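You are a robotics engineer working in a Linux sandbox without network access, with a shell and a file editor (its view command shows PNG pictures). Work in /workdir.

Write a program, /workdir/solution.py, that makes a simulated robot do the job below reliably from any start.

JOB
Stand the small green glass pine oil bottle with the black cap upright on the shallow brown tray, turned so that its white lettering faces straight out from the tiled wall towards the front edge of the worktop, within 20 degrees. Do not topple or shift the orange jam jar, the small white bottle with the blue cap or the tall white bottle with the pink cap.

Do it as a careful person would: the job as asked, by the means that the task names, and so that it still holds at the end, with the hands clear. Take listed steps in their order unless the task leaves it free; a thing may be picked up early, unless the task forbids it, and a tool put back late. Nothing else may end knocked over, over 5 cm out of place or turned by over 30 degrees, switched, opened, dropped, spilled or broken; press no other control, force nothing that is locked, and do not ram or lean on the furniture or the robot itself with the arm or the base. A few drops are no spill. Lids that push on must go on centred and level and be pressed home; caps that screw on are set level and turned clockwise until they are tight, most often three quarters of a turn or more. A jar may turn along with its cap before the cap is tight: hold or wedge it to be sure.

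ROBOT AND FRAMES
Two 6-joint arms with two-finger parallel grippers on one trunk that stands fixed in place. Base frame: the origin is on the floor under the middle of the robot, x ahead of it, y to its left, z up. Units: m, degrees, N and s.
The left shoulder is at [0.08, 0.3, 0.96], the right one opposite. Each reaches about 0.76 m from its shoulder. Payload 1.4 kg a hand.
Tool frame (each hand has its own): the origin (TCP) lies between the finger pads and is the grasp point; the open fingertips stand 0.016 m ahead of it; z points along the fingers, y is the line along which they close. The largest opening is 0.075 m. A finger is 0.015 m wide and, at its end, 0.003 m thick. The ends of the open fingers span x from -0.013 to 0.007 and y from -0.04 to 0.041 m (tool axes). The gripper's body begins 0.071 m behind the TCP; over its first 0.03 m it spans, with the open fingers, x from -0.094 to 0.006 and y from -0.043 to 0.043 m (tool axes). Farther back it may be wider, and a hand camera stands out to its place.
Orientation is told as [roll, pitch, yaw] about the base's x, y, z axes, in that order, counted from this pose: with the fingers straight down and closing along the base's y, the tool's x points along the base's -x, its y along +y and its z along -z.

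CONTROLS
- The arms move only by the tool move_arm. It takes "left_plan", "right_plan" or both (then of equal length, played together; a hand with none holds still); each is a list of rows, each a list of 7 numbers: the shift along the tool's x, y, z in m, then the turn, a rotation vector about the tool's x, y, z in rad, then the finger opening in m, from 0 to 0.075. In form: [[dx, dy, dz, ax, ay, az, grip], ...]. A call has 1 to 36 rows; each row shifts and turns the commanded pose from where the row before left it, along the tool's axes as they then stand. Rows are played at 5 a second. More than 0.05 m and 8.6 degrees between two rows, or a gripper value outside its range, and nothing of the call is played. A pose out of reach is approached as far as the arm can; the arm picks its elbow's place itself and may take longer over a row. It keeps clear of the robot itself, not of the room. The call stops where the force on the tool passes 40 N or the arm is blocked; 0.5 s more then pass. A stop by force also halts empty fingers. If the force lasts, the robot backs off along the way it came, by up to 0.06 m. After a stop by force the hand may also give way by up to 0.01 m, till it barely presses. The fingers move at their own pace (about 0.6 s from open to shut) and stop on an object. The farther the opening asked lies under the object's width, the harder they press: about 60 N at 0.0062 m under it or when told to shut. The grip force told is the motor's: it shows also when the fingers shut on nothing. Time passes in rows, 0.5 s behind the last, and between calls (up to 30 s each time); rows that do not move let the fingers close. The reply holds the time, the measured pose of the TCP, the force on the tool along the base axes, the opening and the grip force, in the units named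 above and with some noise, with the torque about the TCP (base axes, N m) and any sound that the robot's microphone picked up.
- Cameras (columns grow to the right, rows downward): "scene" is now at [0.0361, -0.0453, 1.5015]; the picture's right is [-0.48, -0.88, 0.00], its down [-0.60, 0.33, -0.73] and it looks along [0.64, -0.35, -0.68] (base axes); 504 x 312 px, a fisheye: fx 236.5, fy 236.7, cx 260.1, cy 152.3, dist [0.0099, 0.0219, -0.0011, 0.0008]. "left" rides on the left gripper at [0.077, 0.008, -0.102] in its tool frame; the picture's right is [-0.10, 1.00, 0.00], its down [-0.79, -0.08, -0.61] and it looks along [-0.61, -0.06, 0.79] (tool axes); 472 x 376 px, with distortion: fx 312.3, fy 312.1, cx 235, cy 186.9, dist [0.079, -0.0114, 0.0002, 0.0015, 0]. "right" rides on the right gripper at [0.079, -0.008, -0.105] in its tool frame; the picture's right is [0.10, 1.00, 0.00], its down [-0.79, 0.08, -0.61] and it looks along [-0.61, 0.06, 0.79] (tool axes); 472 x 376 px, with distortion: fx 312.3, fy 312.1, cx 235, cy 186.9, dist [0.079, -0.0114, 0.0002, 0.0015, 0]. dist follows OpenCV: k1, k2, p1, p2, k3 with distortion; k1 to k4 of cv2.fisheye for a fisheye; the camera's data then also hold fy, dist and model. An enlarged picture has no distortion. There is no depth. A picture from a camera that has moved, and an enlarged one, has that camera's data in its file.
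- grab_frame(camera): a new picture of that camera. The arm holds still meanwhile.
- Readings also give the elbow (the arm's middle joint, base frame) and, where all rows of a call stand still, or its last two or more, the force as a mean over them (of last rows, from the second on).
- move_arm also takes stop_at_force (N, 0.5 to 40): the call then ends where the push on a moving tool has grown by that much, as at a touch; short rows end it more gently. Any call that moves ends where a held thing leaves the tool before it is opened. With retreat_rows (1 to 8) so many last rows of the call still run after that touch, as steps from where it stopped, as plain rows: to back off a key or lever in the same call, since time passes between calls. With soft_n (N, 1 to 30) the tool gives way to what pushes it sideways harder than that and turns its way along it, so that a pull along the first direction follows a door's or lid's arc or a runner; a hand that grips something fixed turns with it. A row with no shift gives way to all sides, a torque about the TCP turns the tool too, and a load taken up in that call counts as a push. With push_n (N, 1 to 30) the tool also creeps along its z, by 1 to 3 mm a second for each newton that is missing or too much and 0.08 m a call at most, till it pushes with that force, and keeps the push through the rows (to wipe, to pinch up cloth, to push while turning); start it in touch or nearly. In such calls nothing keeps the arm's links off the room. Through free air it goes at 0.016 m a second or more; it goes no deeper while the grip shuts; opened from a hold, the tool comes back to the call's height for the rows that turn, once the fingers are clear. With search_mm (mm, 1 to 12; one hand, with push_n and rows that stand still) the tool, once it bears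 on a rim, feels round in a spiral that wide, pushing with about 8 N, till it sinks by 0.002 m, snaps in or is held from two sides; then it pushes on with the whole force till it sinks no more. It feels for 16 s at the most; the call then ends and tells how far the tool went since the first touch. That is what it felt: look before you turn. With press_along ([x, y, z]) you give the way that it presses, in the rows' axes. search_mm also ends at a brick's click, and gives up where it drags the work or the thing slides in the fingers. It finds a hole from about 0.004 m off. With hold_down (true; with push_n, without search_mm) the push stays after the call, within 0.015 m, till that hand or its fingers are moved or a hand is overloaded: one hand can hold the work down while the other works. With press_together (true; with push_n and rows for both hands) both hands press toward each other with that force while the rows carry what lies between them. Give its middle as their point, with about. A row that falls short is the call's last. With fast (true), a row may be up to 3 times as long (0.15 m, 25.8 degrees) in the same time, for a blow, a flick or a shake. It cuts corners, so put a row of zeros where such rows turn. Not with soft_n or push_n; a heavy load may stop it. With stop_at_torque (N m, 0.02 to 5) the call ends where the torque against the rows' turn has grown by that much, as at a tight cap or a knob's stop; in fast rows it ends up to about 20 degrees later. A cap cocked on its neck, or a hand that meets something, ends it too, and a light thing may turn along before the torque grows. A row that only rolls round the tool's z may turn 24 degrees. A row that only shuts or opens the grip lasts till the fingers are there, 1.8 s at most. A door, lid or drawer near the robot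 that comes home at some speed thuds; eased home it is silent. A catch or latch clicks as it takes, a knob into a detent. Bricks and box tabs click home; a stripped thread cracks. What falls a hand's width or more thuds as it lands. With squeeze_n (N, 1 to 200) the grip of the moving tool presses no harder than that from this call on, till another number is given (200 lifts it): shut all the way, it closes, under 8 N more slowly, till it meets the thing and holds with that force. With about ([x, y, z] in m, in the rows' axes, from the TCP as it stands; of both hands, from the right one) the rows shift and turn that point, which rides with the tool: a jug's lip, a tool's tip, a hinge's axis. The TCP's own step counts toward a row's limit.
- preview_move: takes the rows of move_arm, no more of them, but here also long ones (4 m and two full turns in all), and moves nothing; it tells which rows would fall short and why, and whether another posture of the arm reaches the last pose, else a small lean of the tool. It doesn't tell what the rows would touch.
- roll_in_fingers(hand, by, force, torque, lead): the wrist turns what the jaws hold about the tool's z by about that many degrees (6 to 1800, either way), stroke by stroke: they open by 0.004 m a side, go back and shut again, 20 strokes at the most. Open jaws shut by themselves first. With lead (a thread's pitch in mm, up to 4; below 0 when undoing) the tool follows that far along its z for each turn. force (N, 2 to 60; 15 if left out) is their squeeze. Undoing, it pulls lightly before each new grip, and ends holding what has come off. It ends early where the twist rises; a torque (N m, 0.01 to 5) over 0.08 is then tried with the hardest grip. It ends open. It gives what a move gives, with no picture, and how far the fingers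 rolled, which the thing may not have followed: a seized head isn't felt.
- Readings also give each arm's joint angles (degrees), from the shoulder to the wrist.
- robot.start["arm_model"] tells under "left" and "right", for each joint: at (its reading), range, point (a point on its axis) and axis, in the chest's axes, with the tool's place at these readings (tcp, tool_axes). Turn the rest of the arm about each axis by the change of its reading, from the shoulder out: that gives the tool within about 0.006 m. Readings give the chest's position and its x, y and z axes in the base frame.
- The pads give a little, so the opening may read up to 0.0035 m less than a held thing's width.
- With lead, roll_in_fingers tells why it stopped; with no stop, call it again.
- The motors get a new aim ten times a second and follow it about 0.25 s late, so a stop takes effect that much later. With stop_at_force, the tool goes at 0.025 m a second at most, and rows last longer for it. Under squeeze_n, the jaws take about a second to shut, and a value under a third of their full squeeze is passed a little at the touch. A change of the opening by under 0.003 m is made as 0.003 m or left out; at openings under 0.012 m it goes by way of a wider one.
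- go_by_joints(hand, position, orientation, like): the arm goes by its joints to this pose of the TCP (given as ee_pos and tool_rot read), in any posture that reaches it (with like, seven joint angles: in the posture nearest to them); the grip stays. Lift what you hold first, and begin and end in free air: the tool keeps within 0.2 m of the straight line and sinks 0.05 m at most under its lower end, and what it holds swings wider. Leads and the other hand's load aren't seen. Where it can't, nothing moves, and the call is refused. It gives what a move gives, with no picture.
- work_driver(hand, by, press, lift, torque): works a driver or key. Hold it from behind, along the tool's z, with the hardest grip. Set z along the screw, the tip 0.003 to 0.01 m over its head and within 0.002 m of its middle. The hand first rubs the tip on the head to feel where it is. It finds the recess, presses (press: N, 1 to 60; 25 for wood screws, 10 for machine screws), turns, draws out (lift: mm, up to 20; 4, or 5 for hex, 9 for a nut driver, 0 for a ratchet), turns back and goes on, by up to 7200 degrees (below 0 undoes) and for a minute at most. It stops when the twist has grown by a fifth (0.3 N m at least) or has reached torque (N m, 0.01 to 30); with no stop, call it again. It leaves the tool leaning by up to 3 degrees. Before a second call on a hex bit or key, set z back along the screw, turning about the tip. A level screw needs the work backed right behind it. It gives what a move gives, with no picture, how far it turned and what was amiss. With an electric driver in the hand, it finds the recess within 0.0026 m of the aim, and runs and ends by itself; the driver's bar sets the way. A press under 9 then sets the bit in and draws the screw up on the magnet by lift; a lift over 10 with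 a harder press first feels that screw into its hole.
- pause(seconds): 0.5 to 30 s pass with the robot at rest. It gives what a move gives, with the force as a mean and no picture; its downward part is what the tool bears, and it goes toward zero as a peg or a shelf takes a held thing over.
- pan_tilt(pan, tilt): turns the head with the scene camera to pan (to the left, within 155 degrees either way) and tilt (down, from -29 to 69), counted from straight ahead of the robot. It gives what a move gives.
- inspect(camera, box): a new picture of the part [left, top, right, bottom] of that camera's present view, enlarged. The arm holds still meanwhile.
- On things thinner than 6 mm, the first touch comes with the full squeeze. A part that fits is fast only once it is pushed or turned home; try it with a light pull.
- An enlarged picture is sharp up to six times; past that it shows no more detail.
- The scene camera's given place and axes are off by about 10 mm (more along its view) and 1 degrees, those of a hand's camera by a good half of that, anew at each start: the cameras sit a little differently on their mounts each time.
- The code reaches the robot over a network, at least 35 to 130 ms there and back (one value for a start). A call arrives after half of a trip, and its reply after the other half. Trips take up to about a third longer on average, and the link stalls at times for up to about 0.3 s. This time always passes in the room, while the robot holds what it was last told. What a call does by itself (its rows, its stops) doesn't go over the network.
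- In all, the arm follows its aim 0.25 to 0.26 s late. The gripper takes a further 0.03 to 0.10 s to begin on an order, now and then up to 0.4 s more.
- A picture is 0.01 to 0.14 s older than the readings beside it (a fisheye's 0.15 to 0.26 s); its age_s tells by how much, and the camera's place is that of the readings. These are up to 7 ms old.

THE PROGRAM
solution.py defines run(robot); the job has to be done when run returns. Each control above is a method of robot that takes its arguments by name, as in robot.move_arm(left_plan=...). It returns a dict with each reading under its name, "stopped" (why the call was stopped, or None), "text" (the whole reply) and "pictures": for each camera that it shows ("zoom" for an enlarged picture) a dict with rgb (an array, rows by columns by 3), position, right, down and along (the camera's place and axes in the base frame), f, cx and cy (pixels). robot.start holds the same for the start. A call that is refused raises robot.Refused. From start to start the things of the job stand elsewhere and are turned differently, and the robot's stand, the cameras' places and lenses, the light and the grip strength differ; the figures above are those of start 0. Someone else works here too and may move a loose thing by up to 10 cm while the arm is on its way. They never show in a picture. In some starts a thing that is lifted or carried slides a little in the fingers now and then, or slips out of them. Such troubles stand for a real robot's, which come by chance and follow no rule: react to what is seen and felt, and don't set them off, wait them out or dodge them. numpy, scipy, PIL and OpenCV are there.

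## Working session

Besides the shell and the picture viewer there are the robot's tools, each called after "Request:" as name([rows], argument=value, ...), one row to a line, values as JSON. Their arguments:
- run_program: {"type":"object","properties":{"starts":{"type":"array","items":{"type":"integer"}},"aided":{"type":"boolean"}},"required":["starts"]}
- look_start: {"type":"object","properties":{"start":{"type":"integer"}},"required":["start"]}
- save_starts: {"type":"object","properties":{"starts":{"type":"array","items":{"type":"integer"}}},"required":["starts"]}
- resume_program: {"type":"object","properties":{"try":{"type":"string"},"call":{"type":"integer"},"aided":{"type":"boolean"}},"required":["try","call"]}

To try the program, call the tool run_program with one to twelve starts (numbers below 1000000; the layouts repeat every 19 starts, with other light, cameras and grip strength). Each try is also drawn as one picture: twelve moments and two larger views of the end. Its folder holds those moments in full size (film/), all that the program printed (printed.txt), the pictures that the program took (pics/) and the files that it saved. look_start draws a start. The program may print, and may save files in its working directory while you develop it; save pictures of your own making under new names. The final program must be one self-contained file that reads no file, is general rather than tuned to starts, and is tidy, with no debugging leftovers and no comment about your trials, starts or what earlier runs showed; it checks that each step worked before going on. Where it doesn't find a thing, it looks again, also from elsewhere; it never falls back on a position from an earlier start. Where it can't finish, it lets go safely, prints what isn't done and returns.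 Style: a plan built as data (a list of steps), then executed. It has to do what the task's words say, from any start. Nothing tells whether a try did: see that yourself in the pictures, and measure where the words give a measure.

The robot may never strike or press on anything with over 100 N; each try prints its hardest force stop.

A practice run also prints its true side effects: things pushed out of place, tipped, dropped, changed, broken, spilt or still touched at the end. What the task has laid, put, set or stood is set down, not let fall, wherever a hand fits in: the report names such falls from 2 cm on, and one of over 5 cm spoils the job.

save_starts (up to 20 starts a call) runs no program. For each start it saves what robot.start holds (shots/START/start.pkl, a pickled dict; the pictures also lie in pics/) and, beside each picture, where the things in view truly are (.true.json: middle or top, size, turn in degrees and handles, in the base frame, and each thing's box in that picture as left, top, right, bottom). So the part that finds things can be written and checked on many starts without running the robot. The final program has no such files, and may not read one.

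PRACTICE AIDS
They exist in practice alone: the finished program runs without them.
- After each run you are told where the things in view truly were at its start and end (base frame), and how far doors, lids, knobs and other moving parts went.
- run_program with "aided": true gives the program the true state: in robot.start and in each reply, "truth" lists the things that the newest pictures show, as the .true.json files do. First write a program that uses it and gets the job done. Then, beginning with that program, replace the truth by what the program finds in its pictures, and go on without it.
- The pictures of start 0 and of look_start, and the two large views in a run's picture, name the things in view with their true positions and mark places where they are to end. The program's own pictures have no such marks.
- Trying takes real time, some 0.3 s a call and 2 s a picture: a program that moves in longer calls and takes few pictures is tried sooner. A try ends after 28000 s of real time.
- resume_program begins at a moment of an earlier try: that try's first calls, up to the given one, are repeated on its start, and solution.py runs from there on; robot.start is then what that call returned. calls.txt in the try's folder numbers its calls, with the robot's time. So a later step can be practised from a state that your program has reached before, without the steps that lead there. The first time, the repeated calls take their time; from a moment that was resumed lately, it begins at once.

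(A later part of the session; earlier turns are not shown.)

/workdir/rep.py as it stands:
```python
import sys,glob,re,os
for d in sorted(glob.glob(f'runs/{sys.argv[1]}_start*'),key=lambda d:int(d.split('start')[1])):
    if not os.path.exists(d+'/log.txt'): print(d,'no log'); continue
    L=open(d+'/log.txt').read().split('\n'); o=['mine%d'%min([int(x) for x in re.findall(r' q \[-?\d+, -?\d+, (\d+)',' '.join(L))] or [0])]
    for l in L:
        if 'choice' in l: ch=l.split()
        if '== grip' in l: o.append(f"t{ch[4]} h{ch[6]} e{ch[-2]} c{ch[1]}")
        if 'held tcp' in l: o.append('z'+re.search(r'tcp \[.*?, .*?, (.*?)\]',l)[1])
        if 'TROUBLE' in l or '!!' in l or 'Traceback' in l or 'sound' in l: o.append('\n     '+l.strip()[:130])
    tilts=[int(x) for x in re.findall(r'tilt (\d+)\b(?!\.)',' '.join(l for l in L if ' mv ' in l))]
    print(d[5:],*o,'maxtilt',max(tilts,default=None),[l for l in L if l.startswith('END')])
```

Request:
run_program(starts=[100,101,102,103,104,105,106,107,108,109], aided=false)

```text
start 100: the program ran to its end; ended at 91 s after 56 calls; force stops 0; side effects: none; picture: runs/018_start100/film.png
truly, at the start (base frame, m): pine oil bottle middle [0.68, 0.15, 0.959], turned -40.0 degrees; finds tray middle [0.52, -0.04, 0.921], turned -90.0 degrees; ink remover bottle middle [0.54, -0.1, 0.968], turned -90.0 degrees; preserve jar middle [0.683, -0.144, 0.966], turned 75.0 degrees; silk wash bottle middle [0.566, -0.321, 1.005], turned -158.0 degrees; scouring sponge middle [0.628, 0.249, 0.987]; sponge middle [0.625, 0.24, 0.928]; dish cloth middle [0.641, 0.249, 0.953], its own corners [[0.64, 0.297, 0.946], [0.634, 0.291, 0.947], [0.569, 0.276, 0.941], [0.585, 0.281, 0.95]], 38% lying open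; room light switch middle [0.245, -0.79, 1.174], turned to 10.0 degrees (shut -10.0, open 10.0); lid middle [0.68, 0.15, 0.997], turned -40.0 degrees; second filling valve middle [0.408, -0.672, 1.368], turned to -0.0 degrees (shut 0.0, open 90.0); tap spout middle [0.731, 0.436, 1.105], turned to -37.0 degrees (shut -37.0, open 20.0)
truly, at the end (base frame, m): pine oil bottle middle [0.523, -0.018, 0.963], turned -88.0 degrees; finds tray middle [0.52, -0.04, 0.921], turned -90.0 degrees; ink remover bottle middle [0.54, -0.1, 0.968], turned -90.0 degrees; preserve jar middle [0.683, -0.144, 0.966], turned 75.0 degrees; silk wash bottle middle [0.566, -0.321, 1.005], turned -158.0 degrees; scouring sponge middle [0.628, 0.249, 0.987]; sponge middle [0.625, 0.24, 0.928]; dish cloth middle [0.641, 0.249, 0.953], its own corners [[0.64, 0.297, 0.946], [0.634, 0.291, 0.947], [0.569, 0.276, 0.941], [0.585, 0.281, 0.95]], 38% lying open; lid middle [0.523, -0.018, 1.001], turned -88.0 degrees; second filling valve middle [0.408, -0.672, 1.368], turned to -0.0 degrees (shut 0.0, open 90.0)
truly, parts that move: room light switch turns from -10 (shut) to 10 (open) degrees: 10 at the start, 10 to 10 on the way, 10 at the end; second filling valve turns from 0 (shut) to 90 (open) degrees: -0 at the start, -0 to -0 on the way, -0 at the end; tap spout turns from -37 (shut) to 20 (open) degrees: -37 at the start, -37 to -37 on the way, -37 at the end; cold tap turns from 0 (shut) to 90 (open) degrees: 0 at the start, 0 to 0 on the way, 0 at the end; hot tap turns from 0 (shut) to 90 (open) degrees: -0 at the start, -0 to -0 on the way, -0 at the end
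Done: the bottle stands on the tray with its lettering facing out from the wall.

start 101: the program ran to its end; ended at 94 s after 56 calls; force stops 0; side effects: none; picture: runs/018_start101/film.png
truly, at the start (base frame, m): pine oil bottle middle [0.68, 0.15, 0.959], turned -40.0 degrees; finds tray middle [0.52, -0.04, 0.921], turned -90.0 degrees; ink remover bottle middle [0.54, -0.1, 0.968], turned -90.0 degrees; preserve jar middle [0.708, -0.127, 0.966], turned -159.0 degrees; silk wash bottle middle [0.581, -0.239, 1.005], turned 126.0 degrees; scouring sponge middle [0.628, 0.249, 0.987]; sponge middle [0.625, 0.24, 0.928]; dish cloth middle [0.641, 0.249, 0.953], its own corners [[0.64, 0.297, 0.946], [0.634, 0.291, 0.947], [0.569, 0.276, 0.941], [0.585, 0.281, 0.95]], 38% lying open; lid middle [0.68, 0.15, 0.997], turned -40.0 degrees
truly, at the end (base frame, m): pine oil bottle middle [0.52, -0.016, 0.963], turned -91.0 degrees; finds tray middle [0.52, -0.04, 0.921], turned -90.0 degrees; ink remover bottle middle [0.54, -0.1, 0.968], turned -90.0 degrees; preserve jar middle [0.708, -0.127, 0.966], turned -159.0 degrees; silk wash bottle middle [0.581, -0.239, 1.005], turned 126.0 degrees; scouring sponge middle [0.628, 0.249, 0.987]; sponge middle [0.625, 0.24, 0.928]; room light switch middle [0.245, -0.79, 1.174], turned to 10.0 degrees (shut -10.0, open 10.0); dish cloth middle [0.641, 0.249, 0.953], its own corners [[0.64, 0.297, 0.946], [0.634, 0.291, 0.947], [0.569, 0.276, 0.941], [0.585, 0.281, 0.95]], 38% lying open; lid middle [0.52, -0.016, 1.001], turned -91.0 degrees; second filling valve middle [0.408, -0.672, 1.368], turned to -0.0 degrees (shut 0.0, open 90.0)
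truly, parts that move: tap spout turns from -37 (shut) to 20 (open) degrees: -37 at the start, -37 to -37 on the way, -37 at the end; cold tap turns from 0 (shut) to 90 (open) degrees: 0 at the start, 0 to 0 on the way, 0 at the end; hot tap turns from 0 (shut) to 90 (open) degrees: -0 at the start, -0 to -0 on the way, -0 at the end; room light switch turns from -10 (shut) to 10 (open) degrees: 10 at the start, 10 to 10 on the way, 10 at the end; second filling valve turns from 0 (shut) to 90 (open) degrees: -0 at the start, -0 to -0 on the way, -0 at the end
Done: the bottle stands on the tray with its lettering facing out from the wall.

start 102: the program ran to its end; ended at 91 s after 57 calls; force stops 0; side effects: none; picture: runs/018_start102/film.png
truly, at the start (base frame, m): pine oil bottle middle [0.68, 0.15, 0.959], turned -40.0 degrees; finds tray middle [0.52, -0.04, 0.921], turned -90.0 degrees; ink remover bottle middle [0.54, -0.1, 0.968], turned -90.0 degrees; preserve jar middle [0.659, -0.131, 0.966], turned -97.0 degrees; silk wash bottle middle [0.582, -0.288, 1.005], turned -60.0 degrees; scouring sponge middle [0.628, 0.249, 0.987]; sponge middle [0.625, 0.24, 0.928]; room light switch middle [0.245, -0.79, 1.174], turned to 10.0 degrees (shut -10.0, open 10.0); dish cloth middle [0.641, 0.249, 0.953], its own corners [[0.64, 0.297, 0.946], [0.634, 0.291, 0.947], [0.569, 0.276, 0.941], [0.585, 0.281, 0.95]], 38% lying open; lid middle [0.68, 0.15, 0.997], turned -40.0 degrees; second filling valve middle [0.408, -0.672, 1.368], turned to -0.0 degrees (shut 0.0, open 90.0)
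truly, at the end (base frame, m): pine oil bottle middle [0.525, -0.019, 0.963], turned -89.0 degrees; finds tray middle [0.52, -0.04, 0.921], turned -90.0 degrees; ink remover bottle middle [0.54, -0.1, 0.968], turned -90.0 degrees; preserve jar middle [0.659, -0.131, 0.966], turned -97.0 degrees; silk wash bottle middle [0.582, -0.288, 1.005], turned -60.0 degrees; scouring sponge middle [0.628, 0.249, 0.987]; sponge middle [0.625, 0.24, 0.928]; dish cloth middle [0.641, 0.249, 0.953], its own corners [[0.64, 0.297, 0.946], [0.634, 0.291, 0.947], [0.569, 0.276, 0.941], [0.585, 0.281, 0.95]], 38% lying open; room light switch middle [0.245, -0.79, 1.174], turned to 10.0 degrees (shut -10.0, open 10.0); lid middle [0.525, -0.019, 1.001], turned -89.0 degrees; second filling valve middle [0.408, -0.672, 1.368], turned to -0.0 degrees (shut 0.0, open 90.0)
truly, parts that move: room light switch turns from -10 (shut) to 10 (open) degrees: 10 at the start, 10 to 10 on the way, 10 at the end; second filling valve turns from 0 (shut) to 90 (open) degrees: -0 at the start, -0 to -0 on the way, -0 at the end; tap spout turns from -37 (shut) to 20 (open) degrees: -37 at the start, -37 to -37 on the way, -37 at the end; cold tap turns from 0 (shut) to 90 (open) degrees: 0 at the start, 0 to 0 on the way, 0 at the end; hot tap turns from 0 (shut) to 90 (open) degrees: -0 at the start, -0 to -0 on the way, -0 at the end
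Done: the bottle stands on the tray with its lettering facing out from the wall.

start 103: the program ran to its end; ended at 153 s after 90 calls; force stops 0; side effects: none; picture: runs/018_start103/film.png
truly, at the start (base frame, m): pine oil bottle middle [0.68, 0.15, 0.959], turned -40.0 degrees; finds tray middle [0.52, -0.04, 0.921], turned -90.0 degrees; ink remover bottle middle [0.54, -0.1, 0.968], turned -90.0 degrees; preserve jar middle [0.669, 0.041, 0.966], turned -1.0 degrees; silk wash bottle middle [0.558, -0.221, 1.005], turned 172.0 degrees; scouring sponge middle [0.628, 0.249, 0.987]; sponge middle [0.625, 0.24, 0.928]; dish cloth middle [0.641, 0.249, 0.953], its own corners [[0.64, 0.297, 0.946], [0.634, 0.291, 0.947], [0.569, 0.276, 0.941], [0.585, 0.281, 0.95]], 38% lying open; room light switch middle [0.245, -0.79, 1.174], turned to 10.0 degrees (shut -10.0, open 10.0); lid middle [0.68, 0.15, 0.997], turned -40.0 degrees; second filling valve middle [0.408, -0.672, 1.368], turned to -0.0 degrees (shut 0.0, open 90.0)
truly, at the end (base frame, m): pine oil bottle middle [0.519, -0.014, 0.963], turned -90.0 degrees; finds tray middle [0.52, -0.04, 0.921], turned -90.0 degrees; ink remover bottle middle [0.54, -0.1, 0.968], turned -90.0 degrees; preserve jar middle [0.669, 0.041, 0.966], turned -1.0 degrees; silk wash bottle middle [0.558, -0.221, 1.005], turned 172.0 degrees; scouring sponge middle [0.628, 0.249, 0.988]; sponge middle [0.625, 0.24, 0.928]; dish cloth middle [0.641, 0.249, 0.953], its own corners [[0.64, 0.297, 0.946], [0.634, 0.291, 0.947], [0.569, 0.276, 0.941], [0.585, 0.281, 0.95]], 38% lying open; lid middle [0.519, -0.014, 1.001], turned -90.0 degrees; second filling valve middle [0.408, -0.672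, 1.368], turned to -0.0 degrees (shut 0.0, open 90.0)
truly, parts that move: room light switch turns from -10 (shut) to 10 (open) degrees: 10 at the start, 10 to 10 on the way, 10 at the end; second filling valve turns from 0 (shut) to 90 (open) degrees: -0 at the start, -0 to -0 on the way, -0 at the end; tap spout turns from -37 (shut) to 20 (open) degrees: -37 at the start, -37 to -37 on the way, -37 at the end; cold tap turns from 0 (shut) to 90 (open) degrees: 0 at the start, 0 to 0 on the way, 0 at the end; hot tap turns from 0 (shut) to 90 (open) degrees: -0 at the start, -0 to -0 on the way, -0 at the end
Could not lift: the bottle has slid too far down in the fingers.
While getting clear: the left arm was stopped: stopped in row 5 (left hand): the held thing left the tool; the commanded pose is now the measured one.
Done: the bottle stands on the tray with its lettering facing out from the wall.

start 104: the program ran to its end; ended at 97 s after 58 calls; force stops 0; side effects: none; picture: runs/018_start104/film.png
truly, at the start (base frame, m): pine oil bottle middle [0.68, 0.15, 0.959], turned -40.0 degrees; finds tray middle [0.52, -0.04, 0.921], turned -90.0 degrees; ink remover bottle middle [0.54, -0.1, 0.968], turned -90.0 degrees; preserve jar middle [0.697, 0.045, 0.966], turned 91.0 degrees; silk wash bottle middle [0.551, -0.312, 1.005], turned -139.0 degrees; scouring sponge middle [0.628, 0.249, 0.987]; sponge middle [0.625, 0.24, 0.928]; dish cloth middle [0.641, 0.249, 0.953], its own corners [[0.64, 0.297, 0.946], [0.634, 0.291, 0.947], [0.569, 0.276, 0.941], [0.585, 0.281, 0.95]], 38% lying open; lid middle [0.68, 0.15, 0.997], turned -40.0 degrees; second filling valve middle [0.408, -0.672, 1.368], turned to -0.0 degrees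 (shut 0.0, open 90.0)
truly, at the end (base frame, m): pine oil bottle middle [0.524, -0.02, 0.963], turned -90.0 degrees; finds tray middle [0.52, -0.04, 0.921], turned -90.0 degrees; ink remover bottle middle [0.54, -0.1, 0.968], turned -90.0 degrees; preserve jar middle [0.697, 0.045, 0.966], turned 91.0 degrees; silk wash bottle middle [0.551, -0.312, 1.005], turned -139.0 degrees; scouring sponge middle [0.628, 0.249, 0.987]; sponge middle [0.625, 0.24, 0.928]; dish cloth middle [0.641, 0.249, 0.953], its own corners [[0.64, 0.297, 0.946], [0.634, 0.291, 0.947], [0.569, 0.276, 0.941], [0.585, 0.281, 0.95]], 38% lying open; room light switch middle [0.245, -0.79, 1.174], turned to 10.0 degrees (shut -10.0, open 10.0); lid middle [0.524, -0.02, 1.001], turned -90.0 degrees; second filling valve middle [0.408, -0.672, 1.368], turned to -0.0 degrees (shut 0.0, open 90.0)
truly, parts that move: second filling valve turns from 0 (shut) to 90 (open) degrees: -0 at the start, -0 to -0 on the way, -0 at the end; tap spout turns from -37 (shut) to 20 (open) degrees: -37 at the start, -37 to -37 on the way, -37 at the end; cold tap turns from 0 (shut) to 90 (open) degrees: 0 at the start, 0 to 0 on the way, 0 at the end; hot tap turns from 0 (shut) to 90 (open) degrees: -0 at the start, -0 to -0 on the way, -0 at the end; room light switch turns from -10 (shut) to 10 (open) degrees: 10 at the start, 10 to 10 on the way, 10 at the end
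Done: the bottle stands on the tray with its lettering facing out from the wall.

start 105: the program ran to its end; ended at 94 s after 56 calls; force stops 0; side effects: none; picture: runs/018_start105/film.png
truly, at the start (base frame, m): pine oil bottle middle [0.68, 0.15, 0.959], turned -40.0 degrees; finds tray middle [0.52, -0.04, 0.921], turned -90.0 degrees; ink remover bottle middle [0.54, -0.1, 0.968], turned -90.0 degrees; preserve jar middle [0.645, -0.114, 0.966], turned 155.0 degrees; silk wash bottle middle [0.588, -0.297, 1.005], turned -152.0 degrees; scouring sponge middle [0.628, 0.249, 0.987]; sponge middle [0.625, 0.24, 0.928]; dish cloth middle [0.641, 0.249, 0.953], its own corners [[0.64, 0.297, 0.946], [0.634, 0.291, 0.947], [0.569, 0.276, 0.941], [0.585, 0.281, 0.95]], 38% lying open; room light switch middle [0.245, -0.79, 1.174], turned to 10.0 degrees (shut -10.0, open 10.0); lid middle [0.68, 0.15, 0.997], turned -40.0 degrees; second filling valve middle [0.408, -0.672, 1.368], turned to -0.0 degrees (shut 0.0, open 90.0)
truly, at the end (base frame, m): pine oil bottle middle [0.526, -0.02, 0.963], turned -91.0 degrees; finds tray middle [0.52, -0.04, 0.921], turned -90.0 degrees; ink remover bottle middle [0.54, -0.1, 0.968], turned -90.0 degrees; preserve jar middle [0.645, -0.114, 0.966], turned 155.0 degrees; silk wash bottle middle [0.588, -0.297, 1.005], turned -152.0 degrees; scouring sponge middle [0.628, 0.249, 0.987]; sponge middle [0.625, 0.24, 0.928]; dish cloth middle [0.641, 0.249, 0.953], its own corners [[0.64, 0.297, 0.946], [0.634, 0.291, 0.947], [0.569, 0.276, 0.941], [0.585, 0.281, 0.95]], 38% lying open; room light switch middle [0.245, -0.79, 1.174], turned to 10.0 degrees (shut -10.0, open 10.0);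 lid middle [0.526, -0.02, 1.001], turned -91.0 degrees; second filling valve middle [0.408, -0.672, 1.368], turned to -0.0 degrees (shut 0.0, open 90.0)
truly, parts that move: room light switch turns from -10 (shut) to 10 (open) degrees: 10 at the start, 10 to 10 on the way, 10 at the end; second filling valve turns from 0 (shut) to 90 (open) degrees: -0 at the start, -0 to -0 on the way, -0 at the end; tap spout turns from -37 (shut) to 20 (open) degrees: -37 at the start, -37 to -37 on the way, -37 at the end; cold tap turns from 0 (shut) to 90 (open) degrees: 0 at the start, 0 to 0 on the way, 0 at the end; hot tap turns from 0 (shut) to 90 (open) degrees: -0 at the start, -0 to -0 on the way, -0 at the end
Done: the bottle stands on the tray with its lettering facing out from the wall.

start 106: the program ran to its end; ended at 157 s after 93 calls; force stops 0; side effects: none; picture: runs/018_start106/film.png
truly, at the start (base frame, m): pine oil bottle middle [0.68, 0.15, 0.959], turned -40.0 degrees; finds tray middle [0.52, -0.04, 0.921], turned -90.0 degrees; ink remover bottle middle [0.54, -0.1, 0.968], turned -90.0 degrees; preserve jar middle [0.701, -0.093, 0.966], turned -60.0 degrees; silk wash bottle middle [0.584, -0.261, 1.005], turned 165.0 degrees; scouring sponge middle [0.628, 0.249, 0.987]; sponge middle [0.625, 0.24, 0.928]; dish cloth middle [0.641, 0.249, 0.953], its own corners [[0.64, 0.297, 0.946], [0.634, 0.291, 0.947], [0.569, 0.276, 0.941], [0.585, 0.281, 0.95]], 38% lying open; lid middle [0.68, 0.15, 0.997], turned -40.0 degrees
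truly, at the end (base frame, m): pine oil bottle middle [0.518, -0.015, 0.963], turned -91.0 degrees; finds tray middle [0.52, -0.04, 0.921], turned -90.0 degrees; ink remover bottle middle [0.54, -0.1, 0.968], turned -90.0 degrees; preserve jar middle [0.701, -0.093, 0.966], turned -60.0 degrees; silk wash bottle middle [0.584, -0.261, 1.005], turned 165.0 degrees; scouring sponge middle [0.628, 0.249, 0.988]; sponge middle [0.625, 0.24, 0.928]; dish cloth middle [0.641, 0.249, 0.953], its own corners [[0.64, 0.297, 0.946], [0.634, 0.291, 0.947], [0.569, 0.276, 0.941], [0.585, 0.281, 0.95]], 38% lying open; lid middle [0.518, -0.015, 1.001], turned -91.0 degrees; second filling valve middle [0.408, -0.672, 1.368], turned to -0.0 degrees (shut 0.0, open 90.0)
truly, parts that move: tap spout turns from -37 (shut) to 20 (open) degrees: -37 at the start, -37 to -37 on the way, -37 at the end; cold tap turns from 0 (shut) to 90 (open) degrees: 0 at the start, 0 to 0 on the way, 0 at the end; hot tap turns from 0 (shut) to 90 (open) degrees: -0 at the start, -0 to -0 on the way, -0 at the end; second filling valve turns from 0 (shut) to 90 (open) degrees: -0 at the start, -0 to -0 on the way, -0 at the end
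Could not lift: the left arm was stopped: stopped in row 7 (left hand): the held thing left the tool; the commanded pose is now the measured one.
Done: the bottle stands on the tray with its lettering facing out from the wall.

start 107: the program ran to its end; ended at 167 s after 95 calls; force stops 0; side effects: none; picture: runs/018_start107/film.png
truly, at the start (base frame, m): pine oil bottle middle [0.68, 0.15, 0.959], turned -40.0 degrees; finds tray middle [0.52, -0.04, 0.921], turned -90.0 degrees; ink remover bottle middle [0.54, -0.1, 0.968], turned -90.0 degrees; preserve jar middle [0.689, 0.027, 0.966], turned 3.0 degrees; silk wash bottle middle [0.587, -0.263, 1.005], turned -121.0 degrees; scouring sponge middle [0.628, 0.249, 0.987]; sponge middle [0.625, 0.24, 0.928]; dish cloth middle [0.641, 0.249, 0.953], its own corners [[0.64, 0.297, 0.946], [0.634, 0.291, 0.947], [0.569, 0.276, 0.941], [0.585, 0.281, 0.95]], 38% lying open; room light switch middle [0.245, -0.79, 1.174], turned to 10.0 degrees (shut -10.0, open 10.0); lid middle [0.68, 0.15, 0.997], turned -40.0 degrees; second filling valve middle [0.408, -0.672, 1.368], turned to -0.0 degrees (shut 0.0, open 90.0)
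truly, at the end (base frame, m): pine oil bottle middle [0.524, -0.018, 0.963], turned -91.0 degrees; finds tray middle [0.52, -0.04, 0.921], turned -90.0 degrees; ink remover bottle middle [0.54, -0.1, 0.968], turned -90.0 degrees; preserve jar middle [0.689, 0.027, 0.966], turned 3.0 degrees; silk wash bottle middle [0.587, -0.263, 1.005], turned -121.0 degrees; scouring sponge middle [0.628, 0.249, 0.987]; sponge middle [0.625, 0.24, 0.928]; dish cloth middle [0.641, 0.249, 0.953], its own corners [[0.64, 0.297, 0.946], [0.634, 0.291, 0.947], [0.569, 0.276, 0.941], [0.585, 0.281, 0.95]], 38% lying open; room light switch middle [0.245, -0.79, 1.174], turned to 10.0 degrees (shut -10.0, open 10.0); lid middle [0.524, -0.018, 1.001], turned -91.0 degrees; second filling valve middle [0.408, -0.672, 1.368], turned to -0.0 degrees (shut 0.0, open 90.0)
truly, parts that move: room light switch turns from -10 (shut) to 10 (open) degrees: 10 at the start, 10 to 10 on the way, 10 at the end; second filling valve turns from 0 (shut) to 90 (open) degrees: -0 at the start, -0 to -0 on the way, -0 at the end; tap spout turns from -37 (shut) to 20 (open) degrees: -37 at the start, -37 to -37 on the way, -37 at the end; cold tap turns from 0 (shut) to 90 (open) degrees: 0 at the start, 0 to 0 on the way, 0 at the end; hot tap turns from 0 (shut) to 90 (open) degrees: -0 at the start, -0 to -0 on the way, -0 at the end
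Could not lift: the bottle has slid too far down in the fingers.
Done: the bottle stands on the tray with its lettering facing out from the wall.

start 108: the program ran to its end; ended at 94 s after 56 calls; force stops 0; side effects: none; picture: runs/018_start108/film.png
truly, at the start (base frame, m): pine oil bottle middle [0.68, 0.15, 0.959], turned -40.0 degrees; finds tray middle [0.52, -0.04, 0.921], turned -90.0 degrees; ink remover bottle middle [0.54, -0.1, 0.968], turned -90.0 degrees; preserve jar middle [0.731, -0.124, 0.966], turned -177.0 degrees; silk wash bottle middle [0.587, -0.324, 1.005], turned -38.0 degrees; scouring sponge middle [0.628, 0.249, 0.987]; sponge middle [0.625, 0.24, 0.928]; dish cloth middle [0.641, 0.249, 0.953], its own corners [[0.64, 0.297, 0.946], [0.634, 0.291, 0.947], [0.569, 0.276, 0.941], [0.585, 0.281, 0.95]], 38% lying open; room light switch middle [0.245, -0.79, 1.174], turned to 10.0 degrees (shut -10.0, open 10.0); lid middle [0.68, 0.15, 0.997], turned -40.0 degrees; second filling valve middle [0.408, -0.672, 1.368], turned to -0.0 degrees (shut 0.0, open 90.0)
truly, at the end (base frame, m): pine oil bottle middle [0.521, -0.022, 0.963], turned -88.0 degrees; finds tray middle [0.52, -0.04, 0.921], turned -90.0 degrees; ink remover bottle middle [0.54, -0.1, 0.968], turned -90.0 degrees; preserve jar middle [0.731, -0.124, 0.966], turned -177.0 degrees; silk wash bottle middle [0.587, -0.324, 1.005], turned -38.0 degrees; scouring sponge middle [0.628, 0.249, 0.987]; sponge middle [0.625, 0.24, 0.928]; dish cloth middle [0.641, 0.249, 0.953], its own corners [[0.64, 0.297, 0.946], [0.634, 0.291, 0.947], [0.569, 0.276, 0.941], [0.585, 0.281, 0.95]], 38% lying open; lid middle [0.521, -0.022, 1.001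], turned -88.0 degrees; second filling valve middle [0.408, -0.672, 1.368], turned to -0.0 degrees (shut 0.0, open 90.0)
truly, parts that move: room light switch turns from -10 (shut) to 10 (open) degrees: 10 at the start, 10 to 10 on the way, 10 at the end; second filling valve turns from 0 (shut) to 90 (open) degrees: -0 at the start, -0 to -0 on the way, -0 at the end; tap spout turns from -37 (shut) to 20 (open) degrees: -37 at the start, -37 to -37 on the way, -37 at the end; cold tap turns from 0 (shut) to 90 (open) degrees: 0 at the start, 0 to 0 on the way, 0 at the end; hot tap turns from 0 (shut) to 90 (open) degrees: -0 at the start, -0 to -0 on the way, -0 at the end
Done: the bottle stands on the tray with its lettering facing out from the wall.

start 109: the program ran to its end; ended at 100 s after 58 calls; force stops 0; side effects: none; picture: runs/018_start109/film.png
truly, at the start (base frame, m): pine oil bottle middle [0.68, 0.15, 0.959], turned -40.0 degrees; finds tray middle [0.52, -0.04, 0.921], turned -90.0 degrees; ink remover bottle middle [0.54, -0.1, 0.968], turned -90.0 degrees; preserve jar middle [0.625, -0.062, 0.966], turned -169.0 degrees; silk wash bottle middle [0.559, -0.225, 1.005], turned 151.0 degrees; scouring sponge middle [0.628, 0.249, 0.987]; sponge middle [0.625, 0.24, 0.928]; dish cloth middle [0.641, 0.249, 0.953], its own corners [[0.64, 0.297, 0.946], [0.634, 0.291, 0.947], [0.569, 0.276, 0.941], [0.585, 0.281, 0.95]], 38% lying open; lid middle [0.68, 0.15, 0.997], turned -40.0 degrees; second filling valve middle [0.408, -0.672, 1.368], turned to -0.0 degrees (shut 0.0, open 90.0)
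truly, at the end (base frame, m): pine oil bottle middle [0.528, -0.022, 0.963], turned -88.0 degrees; finds tray middle [0.52, -0.04, 0.921], turned -90.0 degrees; ink remover bottle middle [0.54, -0.1, 0.968], turned -90.0 degrees; preserve jar middle [0.625, -0.062, 0.966], turned -169.0 degrees; silk wash bottle middle [0.559, -0.225, 1.005], turned 151.0 degrees; scouring sponge middle [0.628, 0.249, 0.987]; sponge middle [0.625, 0.24, 0.928]; dish cloth middle [0.641, 0.249, 0.953], its own corners [[0.64, 0.297, 0.946], [0.634, 0.291, 0.947], [0.569, 0.276, 0.941], [0.585, 0.281, 0.95]], 38% lying open; lid middle [0.528, -0.022, 1.001], turned -88.0 degrees; second filling valve middle [0.408, -0.672, 1.368], turned to -0.0 degrees (shut 0.0, open 90.0)
truly, parts that move: second filling valve turns from 0 (shut) to 90 (open) degrees: -0 at the start, -0 to -0 on the way, -0 at the end; tap spout turns from -37 (shut) to 20 (open) degrees: -37 at the start, -37 to -37 on the way, -37 at the end; cold tap turns from 0 (shut) to 90 (open) degrees: 0 at the start, 0 to 0 on the way, 0 at the end; hot tap turns from 0 (shut) to 90 (open) degrees: -0 at the start, -0 to -0 on the way, -0 at the end
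Done: the bottle stands on the tray with its lettering facing out from the wall.
```

```bash
cd /workdir && python rep.py 018; for s in 103 106 107; do echo; echo "---- $s"; awk '/== grip/{c++} c==1' runs/018_start$s/log.txt | awk '/== survey/{exit} {print}' | cut -c1-260; done
```

```text
018_start100 mine56 t58.0 h10.0 e62.6 c7.7 z42 z42 z42 z45 z45 z45 maxtilt None ['END 90.7 56 220 ']
018_start101 mine53 t58.0 h7.0 e54.6 c10.8 z43 z43 z43 z42 z42 z42 maxtilt None ['END 93.3 56 223 ']
018_start102 mine56 t61.0 h10.0 e64.6 c9.5 z48 z49 z48 z49 z49 z49 maxtilt None ['END 90.6 57 223 ']
018_start103 mine39 t58.0 h7.0 e53.1 c11.1 z43 z63 
     TROUBLE the bottle has slid too far down in the fingers 
     !! stopped in row 5 (left hand): the held thing left the tool; the commanded pose is now the measured one [] t55.0 h5.0 e61.4 c10.7 z39 z38 z38 z38 z38 z38 z39 maxtilt None ['END 152.1 90 341 ']
018_start104 mine58 t58.0 h10.0 e60.3 c9.2 z41 z40 z41 z41 z40 z40 z42 maxtilt None ['END 96.0 58 237 ']
018_start105 mine57 t58.0 h7.0 e59.8 c9.6 z41 z45 z46 z44 z44 z44 maxtilt None ['END 93.5 56 236 ']
018_start106 mine41 t64.0 h0.0 e50.9 c16.3 z51 
     !! stopped in row 7 (left hand): the held thing left the tool; the commanded pose is now the measured one [] 
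     TROUBLE the left arm was stopped: stopped in row 7 (left hand): the held thing left the tool; the commanded pose is now the measur t61.0 h-1.0 e49.6 c17.6 z44 z44 z44 z45 z45 z45 maxtilt None ['END 156.8 93 431 ']
018_start107 mine40 t58.0 h7.0 e56.7 c9.3 z41 z62 
     TROUBLE the bottle has slid too far down in the fingers t55.0 h7.0 e58.9 c8.5 z42 z42 z44 z48 z47 z48 maxtilt None ['END 165.7 95 365 ']
018_start108 mine51 t58.0 h10.0 e60.2 c9.2 z40 z40 z41 z40 z43 z43 maxtilt None ['END 93.4 56 235 ']
018_start109 mine46 t58.0 h10.0 e59.6 c7.7 z43 z42 z42 z42 z42 z42 maxtilt None ['END 98.8 58 247 ']

---- 103
== grip () #21
   pic9 fit ([680, 155, 927], 'lean', [-0.0, 0.0], 'dir', -128.1, 0.53, 0.75) 0.4 
   held tcp [2, 0, 43] turn [0.2, 0.1, -0.4] foot -1 w 0.0352
== lift () #24
   #25 t45.8 mv [657, 153, 993] err [-3, 1, -13] [0.2, 1.7, -0.1] sag [0.0, -0.2, -1.3, -0.1, 0.0, -0.3] w 0.0352  q [19, 46, 56, 26, 112, 12] aim [662, 148, 990] read [661, 150, 976] F [7.2, -2.0, 0.1]
   #26 t47.4 mv [661, 152, 1003] err [0, 1, -2] [0.1, 0.4, -0.3] sag [0.2, -0.5, -1.1, -0.4, 0.4, -0.0] w 0.0352  q [19, 46, 55, 26, 112, 12] aim [669, 147, 1010] read [665, 150, 987] F [2.8, 0.3, -0.9]
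   pic10 fit ([658, 152, 940], 'lean', [0.4, -0.1], 'dir', -132.3, 0.65, 0.79) 0.5 
   held tcp [2, 1, 63] turn [0.2, 0.1, -0.4] foot 12 w 0.0352
   TROUBLE the bottle has slid too far down in the fingers
== recover () #27
   #28 t49.5 mv [661, 152, 1001] err [0, 0, 2] [-0.1, -0.1, 0.0] sag [0.2, -0.6, -0.5, -0.8, 0.4, -0.1] w 0.0352  q [19, 46, 55, 26, 112, 12] aim [668, 148, 997] read [665, 149, 985] F [1.5, -0.1, -0.6]
   #29 t51.0 mv [661, 152, 998] err [-1, 0, 1] [0.0, 0.3, -0.0] sag [0.2, -0.7, 0.1, -1.5, 0.4, -0.1] w 0.0352  q [19, 46, 56, 26, 112, 12] aim [668, 148, 993] read [664, 149, 981] F [4.4, -1.3, 0.4]
   !! stopped in row 5 (left hand): the held thing left the tool; the commanded pose is now the measured one []
   #30 t53.4 mv [666, 152, 1000] err [5, 0, 6] [-0.5, -2.0, 0.4] sag [0.0, 0.0, 0.0, 0.0, 0.0, 0.0] w 0.0192  q [19, 45, 57, 22, 112, 12] aim [670, 150, 983] read [670, 150, 983] F [1.3, -1.4, -0.1]
   #32 t57.3 mv [608, 147, 1032] err [2, 1, -3] [-0.1, 0.2, 0.0] sag [0.2, -0.4, 0.1, 0.1, 0.3, -0.0] w 0.0585  q [22, 31, 73, 21, 115, 14] aim [607, 143, 1019] read [612, 144, 1015] F [6.1, -1.5, 0.3]
   #33 t59.9 mv [584, 156, 1039] err [-24, 10, -119] [7.1, 16.5, -0.5] sag [0.3, -0.5, 1.6, -0.6, 0.1, 0.5] w 0.0585  q [22, 45, 39, 60, 115, 13] aim [585, 151, 1015] read [589, 153, 1025] F [0.0, -0.5, 0.6]
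   #34 t64.0 mv [306, 302, 1099] err [5, -2, -59] [0.1, -19.9, 0.8] sag [-0.2, 0.2, 0.1, 0.1, -0.2, -0.4] w 0.0585  q [0, -8, 87, 81, 91, 1] aim [310, 300, 1086] read [312, 299, 1087] F [3.3, -1.6, 3.0]
   #35 t66.2 mv [300, 304, 1031] err [-2, 0, -12] [-0.2, -2.8, -0.0] sag [-0.1, 0.1, -0.1, -0.2, 0.1, -0.3] w 0.0585  q [0, 1, 94, 82, 90, 0] aim [304, 303, 1017] read [303, 302, 1020] F [0.3, 0.2, 1.2]

---- 106
== grip () #26
   pic10 fit ([678, 151, 933], 'lean', [-0.1, -0.1], 'dir', -128.0, 0.53, 0.69) 0.5 
   held tcp [4, 0, 51] turn [0.1, 0.3, -0.1] foot 1 w 0.0357
== lift () #29
   !! stopped in row 7 (left hand): the held thing left the tool; the commanded pose is now the measured one []
   #30 t53.4 mv [662, 153, 1015] err [0, 3, -3] [0.4, 0.6, 0.3] sag [0.0, 0.0, 0.0, 0.0, 0.0, 0.0] w 0.0212  q [16, 49, 52, 24, 104, 3] aim [684, 157, 969] read [684, 157, 969] F [-7.6, 2.4, -0.6]
   TROUBLE the left arm was stopped: stopped in row 7 (left hand): the held thing left the tool; the commanded pose is now the measured one
== recover () #30
   #31 t55.0 mv [663, 153, 1015] err [1, 0, 4] [-0.2, -0.7, 0.0] sag [0.0, 0.2, -0.1, 0.6, -0.0, 0.0] w 0.0206  q [16, 49, 53, 22, 104, 3] aim [684, 157, 966] read [686, 156, 969] F [4.6, -1.1, 2.1]
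   #32 t56.5 mv [665, 153, 1015] err [2, 0, 4] [-0.2, -0.9, 0.0] sag [0.0, 0.5, -0.3, 1.4, -0.0, 0.0] w 0.0206  q [16, 49, 55, 21, 104, 3] aim [684, 157, 962] read [687, 156, 968] F [5.7, -2.0, 2.9]
   #34 t60.5 mv [603, 153, 1037] err [0, 0, -7] [0.1, 0.7, 0.0] sag [0.1, 0.1, -0.7, 1.5, 0.0, -0.1] w 0.0577  q [18, 32, 76, 17, 106, 4] aim [619, 158, 993] read [623, 159, 990] F [5.2, -0.5, 1.0]
   #35 t62.9 mv [595, 155, 1163] err [-8, 2, 0] [-0.6, -2.7, -0.5] sag [0.1, 1.1, -1.5, 1.6, 0.2, -0.2] w 0.0577  q [19, 37, 41, 45, 106, 4] aim [622, 153, 1119] read [623, 155, 1117] F [7.4, -0.9, 4.6]
   #36 t67.1 mv [293, 297, 1108] err [4, 0, -54] [0.6, -18.1, -0.3] sag [-0.1, 0.5, -1.8, 1.0, 0.0, 0.0] w 0.0577  q [0, -6, 86, 83, 90, -1] aim [311, 301, 1089] read [312, 301, 1083] F [-0.9, -0.6, -4.4]
   #37 t69.3 mv [290, 296, 1043] err [1, 0, -7] [-0.4, -3.7, 0.2] sag [0.1, 0.1, -0.6, 0.2, 0.4, -0.0] w 0.0577  q [0, 1, 93, 83, 90, 0] aim [305, 302, 1023] read [304, 302, 1025] F [-0.4, -0.1, 1.4]

---- 107
== grip () #21
   pic9 fit ([670, 162, 908], 'lean', [-0.0, -0.1], 'dir', -128.0, 0.55, 0.69) 0.5 
   held tcp [4, 0, 41] turn [0.3, 0.1, -0.4] foot 0 w 0.0352
== lift () #24
   #25 t48.5 mv [653, 160, 971] err [-2, 1, -11] [0.5, 1.2, 0.0] sag [0.1, -0.4, -1.0, -0.0, -0.0, -0.0] w 0.0352  q [19, 44, 60, 22, 112, 12] aim [662, 147, 992] read [662, 149, 979] F [3.1, 0.5, -0.8]
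   #26 t50.1 mv [654, 160, 975] err [-1, 1, -7] [0.3, 1.0, -0.0] sag [0.1, -0.9, -0.9, -0.6, 0.0, -0.0] w 0.0352  q [19, 44, 59, 23, 112, 12] aim [667, 146, 1010] read [663, 149, 983] F [0.9, 0.6, -3.3]
   #27 t51.5 mv [654, 160, 982] err [-1, 1, 0] [0.0, 0.2, 0.1] sag [0.1, -0.9, -0.9, -0.9, -0.0, -0.1] w 0.0352  q [19, 43, 59, 22, 112, 12] aim [668, 146, 1015] read [664, 149, 990] F [4.4, -0.7, -1.2]
   pic10 fit ([651, 159, 920], 'lean', [0.2, 0.0], 'dir', -131.9, 0.57, 0.76) 0.5 
   held tcp [4, 1, 62] turn [0.3, 0.1, -0.4] foot 13 w 0.0352
   TROUBLE the bottle has slid too far down in the fingers
== recover () #28
   #29 t53.8 mv [655, 160, 980] err [0, 0, 2] [-0.1, -0.1, -0.1] sag [0.2, -0.9, -0.5, -1.1, 0.1, -0.1] w 0.0352  q [19, 43, 60, 22, 112, 12] aim [667, 146, 1003] read [664, 149, 988] F [4.3, -2.2, 0.8]
   #30 t55.4 mv [654, 160, 974] err [0, 0, -2] [0.0, 0.1, -0.0] sag [0.1, -0.9, -0.7, -1.0, 0.1, -0.1] w 0.0352  q [19, 44, 61, 20, 112, 12] aim [668, 146, 999] read [664, 149, 982] F [2.0, -0.7, 0.6]
   #31 t57.0 mv [655, 160, 971] err [0, 0, 1] [-0.0, -0.2, 0.0] sag [0.1, -0.9, -0.7, -0.9, 0.0, -0.1] w 0.0352  q [19, 43, 61, 20, 112, 12] aim [668, 146, 994] read [664, 148, 979] F [5.1, -2.1, 0.8]
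   #32 t58.7 mv [656, 159, 971] err [1, 0, 3] [-0.2, -0.4, -0.0] sag [0.1, -0.8, -0.3, -0.9, 0.1, -0.1] w 0.0352  q [19, 43, 62, 19, 112, 12] aim [668, 146, 990] read [665, 148, 979] F [5.5, -1.4, 1.5]
   #33 t60.3 mv [658, 159, 971] err [2, -1, 4] [-0.3, -0.9, -0.0] sag [0.1, -0.7, -0.3, -0.1, 0.1, -0.0] w 0.0352  q [19, 43, 63, 17, 112, 12] aim [668, 146, 986] read [667, 148, 979] F [5.6, -2.6, 0.5]
   #35 t64.9 mv [600, 152, 1011] err [2, 0, 6] [-0.1, -1.1, 0.2] sag [0.1, -0.3, -0.4, 0.7, -0.2, 0.1] w 0.0583  q [22, 29, 78, 16, 115, 14] aim [604, 141, 1023] read [609, 142, 1018] F [5.1, -1.8, 0.8]
   #36 t67.3 mv [590, 156, 1144] err [-10, 4, 6] [-0.6, -1.2, -0.4] sag [0.3, 0.8, -0.3, -0.3, 0.3, -0.1] w 0.0583  q [22, 33, 40, 48, 114, 13] aim [598, 143, 1151] read [598, 146, 1151] F [-4.9, 3.2, -4.7]
   #37 t71.8 mv [304, 306, 1081] err [10, -1, -57] [0.2, -19.2, 0.1] sag [0.2, 0.2, -0.4, 0.2, 0.2, 0.2] w 0.0583  q [0, -7, 86, 82, 90, 0] aim [313, 299, 1087] read [315, 300, 1086] F [2.1, -1.4, 2.1]
   #38 t74.0 mv [295, 306, 1017] err [0, 0, -11] [0.4, -3.3, -0.2] sag [-0.0, -0.1, -0.2, 0.1, -0.1, 0.2] w 0.0583  q [0, 1, 93, 82, 90, 0] aim [305, 301, 1019] read [306, 300, 1022] F [0.8, 1.0, 0.4]
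```

View /workdir/runs/018_start103/film.png

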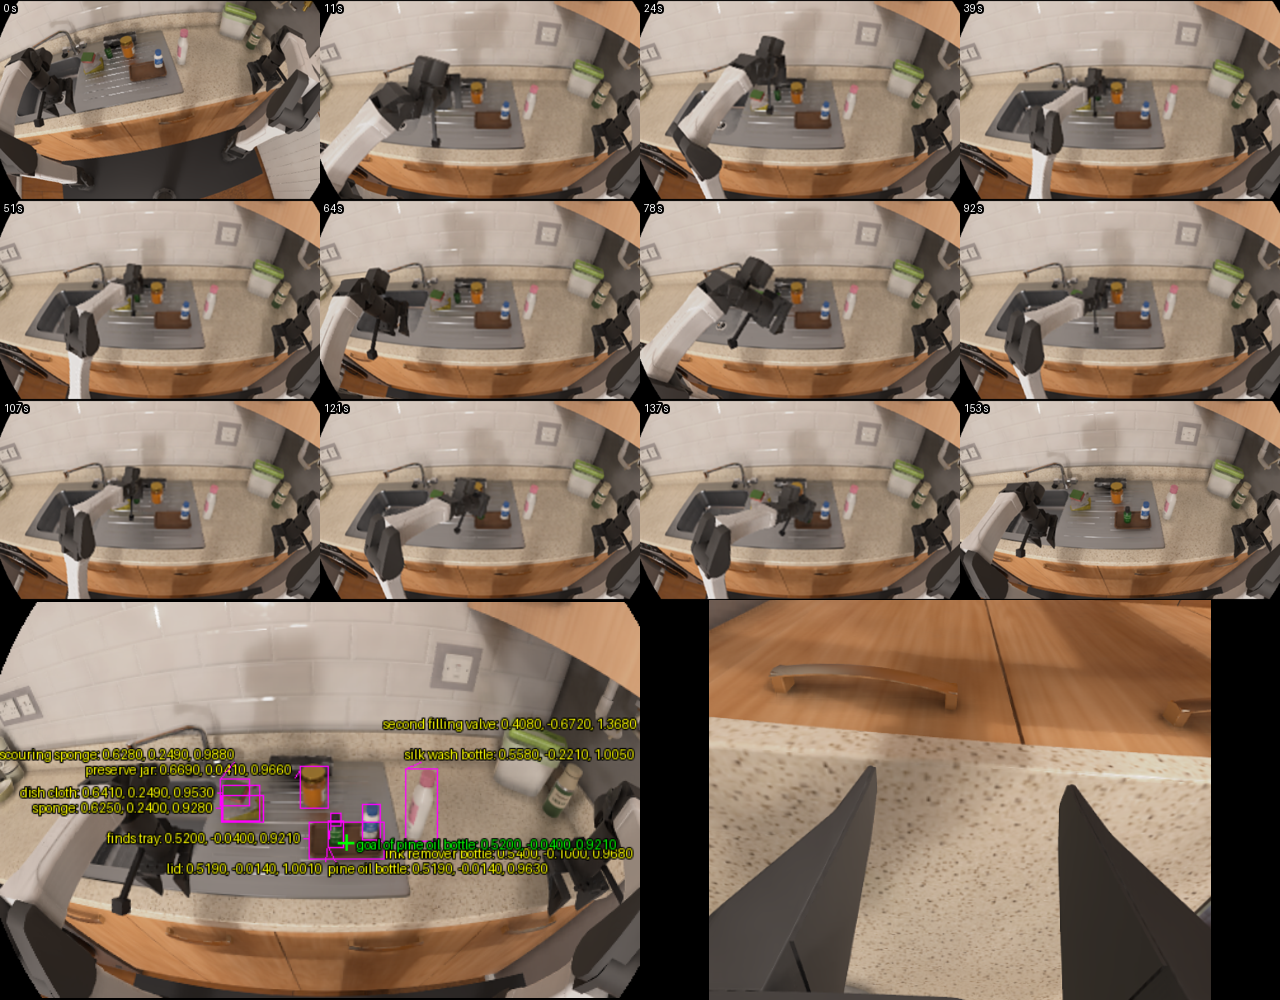

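```bash
cd /workdir && python - <<'E'
import glob,re,collections
C=collections.defaultdict(list)
for f in glob.glob('runs/01[578]_start*/log.txt'):
    step=None
    for l in open(f):
        if l.startswith('=='): step=l[3:].split('(')[0].strip()
        m=re.search(r'pic(\d+) fit (None|.*?([\d.]+), ([\d.]+)\) )',l)
        if m: C[step].append((None if m[2]=='None' else float(m[3])+float(m[4])/4, f[5:-8]+':'+m[1]))
for k,v in C.items():
    ok=sorted(x for x in v if x[0] is not None)
    print(k,len(v),'none',[x[1] for x in v if x[0] is None],'lowest',[(round(a,2),b) for a,b in ok[:3]],'median',round(ok[len(ok)//2][0],2))
E
grep -h mount runs/01[578]_start*/log.txt | tr '\n' ' '; cat x_exp.py; cat x_stop.py
```

```text
survey 59 none [] lowest [(0.76, '015_start27:24'), (0.76, '018_start104:22'), (0.77, '017_start11:29')] median 0.81
hover before the bottle 35 none [] lowest [(0.79, '017_start11:12'), (0.79, '015_start11:46'), (0.79, '017_start11:6')] median 0.88
close in 34 none [] lowest [(0.76, '015_start11:48'), (0.77, '015_start11:20'), (0.77, '015_start11:39')] median 0.85
line up 34 none [] lowest [(0.65, '017_start9:8'), (0.73, '015_start11:21'), (0.73, '015_start11:40')] median 0.8
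bring the fingers round the bottle 43 none [] lowest [(0.64, '015_start11:11'), (0.68, '015_start11:60'), (0.71, '018_start107:19')] median 0.78
grip 36 none [] lowest [(0.65, '015_start19:11'), (0.66, '015_start20:12'), (0.66, '015_start23:11')] median 0.72
lift 34 none [] lowest [(0.67, '018_start103:20'), (0.68, '015_start20:13'), (0.7, '015_start22:12')] median 0.75
carry the bottle over the tray and turn it 103 none [] lowest [(0.66, '015_start27:16'), (0.68, '015_start23:28'), (0.7, '015_start23:29')] median 0.78
lower 30 none [] lowest [(0.69, '015_start23:31'), (0.72, '015_start23:31'), (0.75, '015_start20:20')] median 0.79
   mount [4, 3, 0]    mount [4, 3, 0]    mount [4, 3, 0]    mount [4, 3, 0]    mount [4, 3, 0]    mount [4, 3, 0]    mount [-4, -2, 6]    mount [6, 3, -8]    mount [-2, -5, -2]    mount [-9, 2, 5]    mount [-1, 2, 3]    mount [-1, 2, 3]    mount [-4, 0, 0]    mount [1, -2, -4]    mount [4, 3, 1]    mount [4, 3, 1]    mount [-6, -1, 1]    mount [2, -2, -1]    mount [-1, 2, 3]    mount [-1, 4, -1]    mount [-1, 4, -1]    mount [6, -2, -7]    mount [1, 2, -6]    mount [0, 5, -2]    mount [2, 5, -6]    mount [3, -5, -11]    mount [3, -5, -11]    mount [5, 3, -9]    mount [-2, -3, 1]    mount [-8, -1, -1]    mount [-8, -1, -1]    mount [-3, -1, -4]    mount [-3, -1, -4]    mount [-8, 1, 4]    mount [4, -1, -3] ROUNDS = 1
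def experiment(job):
    arm = job.arm; arm.set_grip(0.075)
    arm.reach(job.choice.tool(job.bottle, 0.045, 0.03), 0.004)
    way = unit(arm.read[:3, 2] * [1, 1, 0])
    def look(tag):
        v = arm.camera.look(); mid = apply(job.bottle, 0.045 * UP)[0]
        f = _fb(v, [job.bottle, *guess_bottles(v, mid, (0.8, 0.9, 1, 1.1, 1.25), (turn_of(job.bottle),))[:1]], 0.02, 0.07)
        r = _S["last"]
        if f is None: _p("X", tag, None); return
        b = arm.read @ inv(arm.tool) @ f.pose
        _p("X", tag, "off", _mm(apply(b, .045 * UP)[0] - _S["truth"]["pine oil bottle"]["centre"]), "lean", _dg(b[:2, 2]), "read-aim", _mm(difference(arm.read, arm.aim)[:3]), _dg(difference(arm.read, arm.aim)[3:]), "q", r["left_joint angles"], "myq", _dg(arm.joints[1:4]), "F", r["left_force"], "T", r["left_torque"], "el", r["left_elbow"], "read", _mm(place_of(arm.read)))
    look("start"); n = 0
    while arm.joints[2] > 24 * DEGREE and n < 12:
        arm.play([frame(0.006 * way) @ arm.aim]); n += 1; look("out")
    for _ in range(n):
        arm.play([frame(-0.006 * way) @ arm.aim]); look("back")
PLAN = PLAN[:8] + [Step("experiment", experiment)]
Job.recover = lambda job: None
ROUNDS = 1
PLAN = PLAN[:8]
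Job.recover = lambda job: None
```

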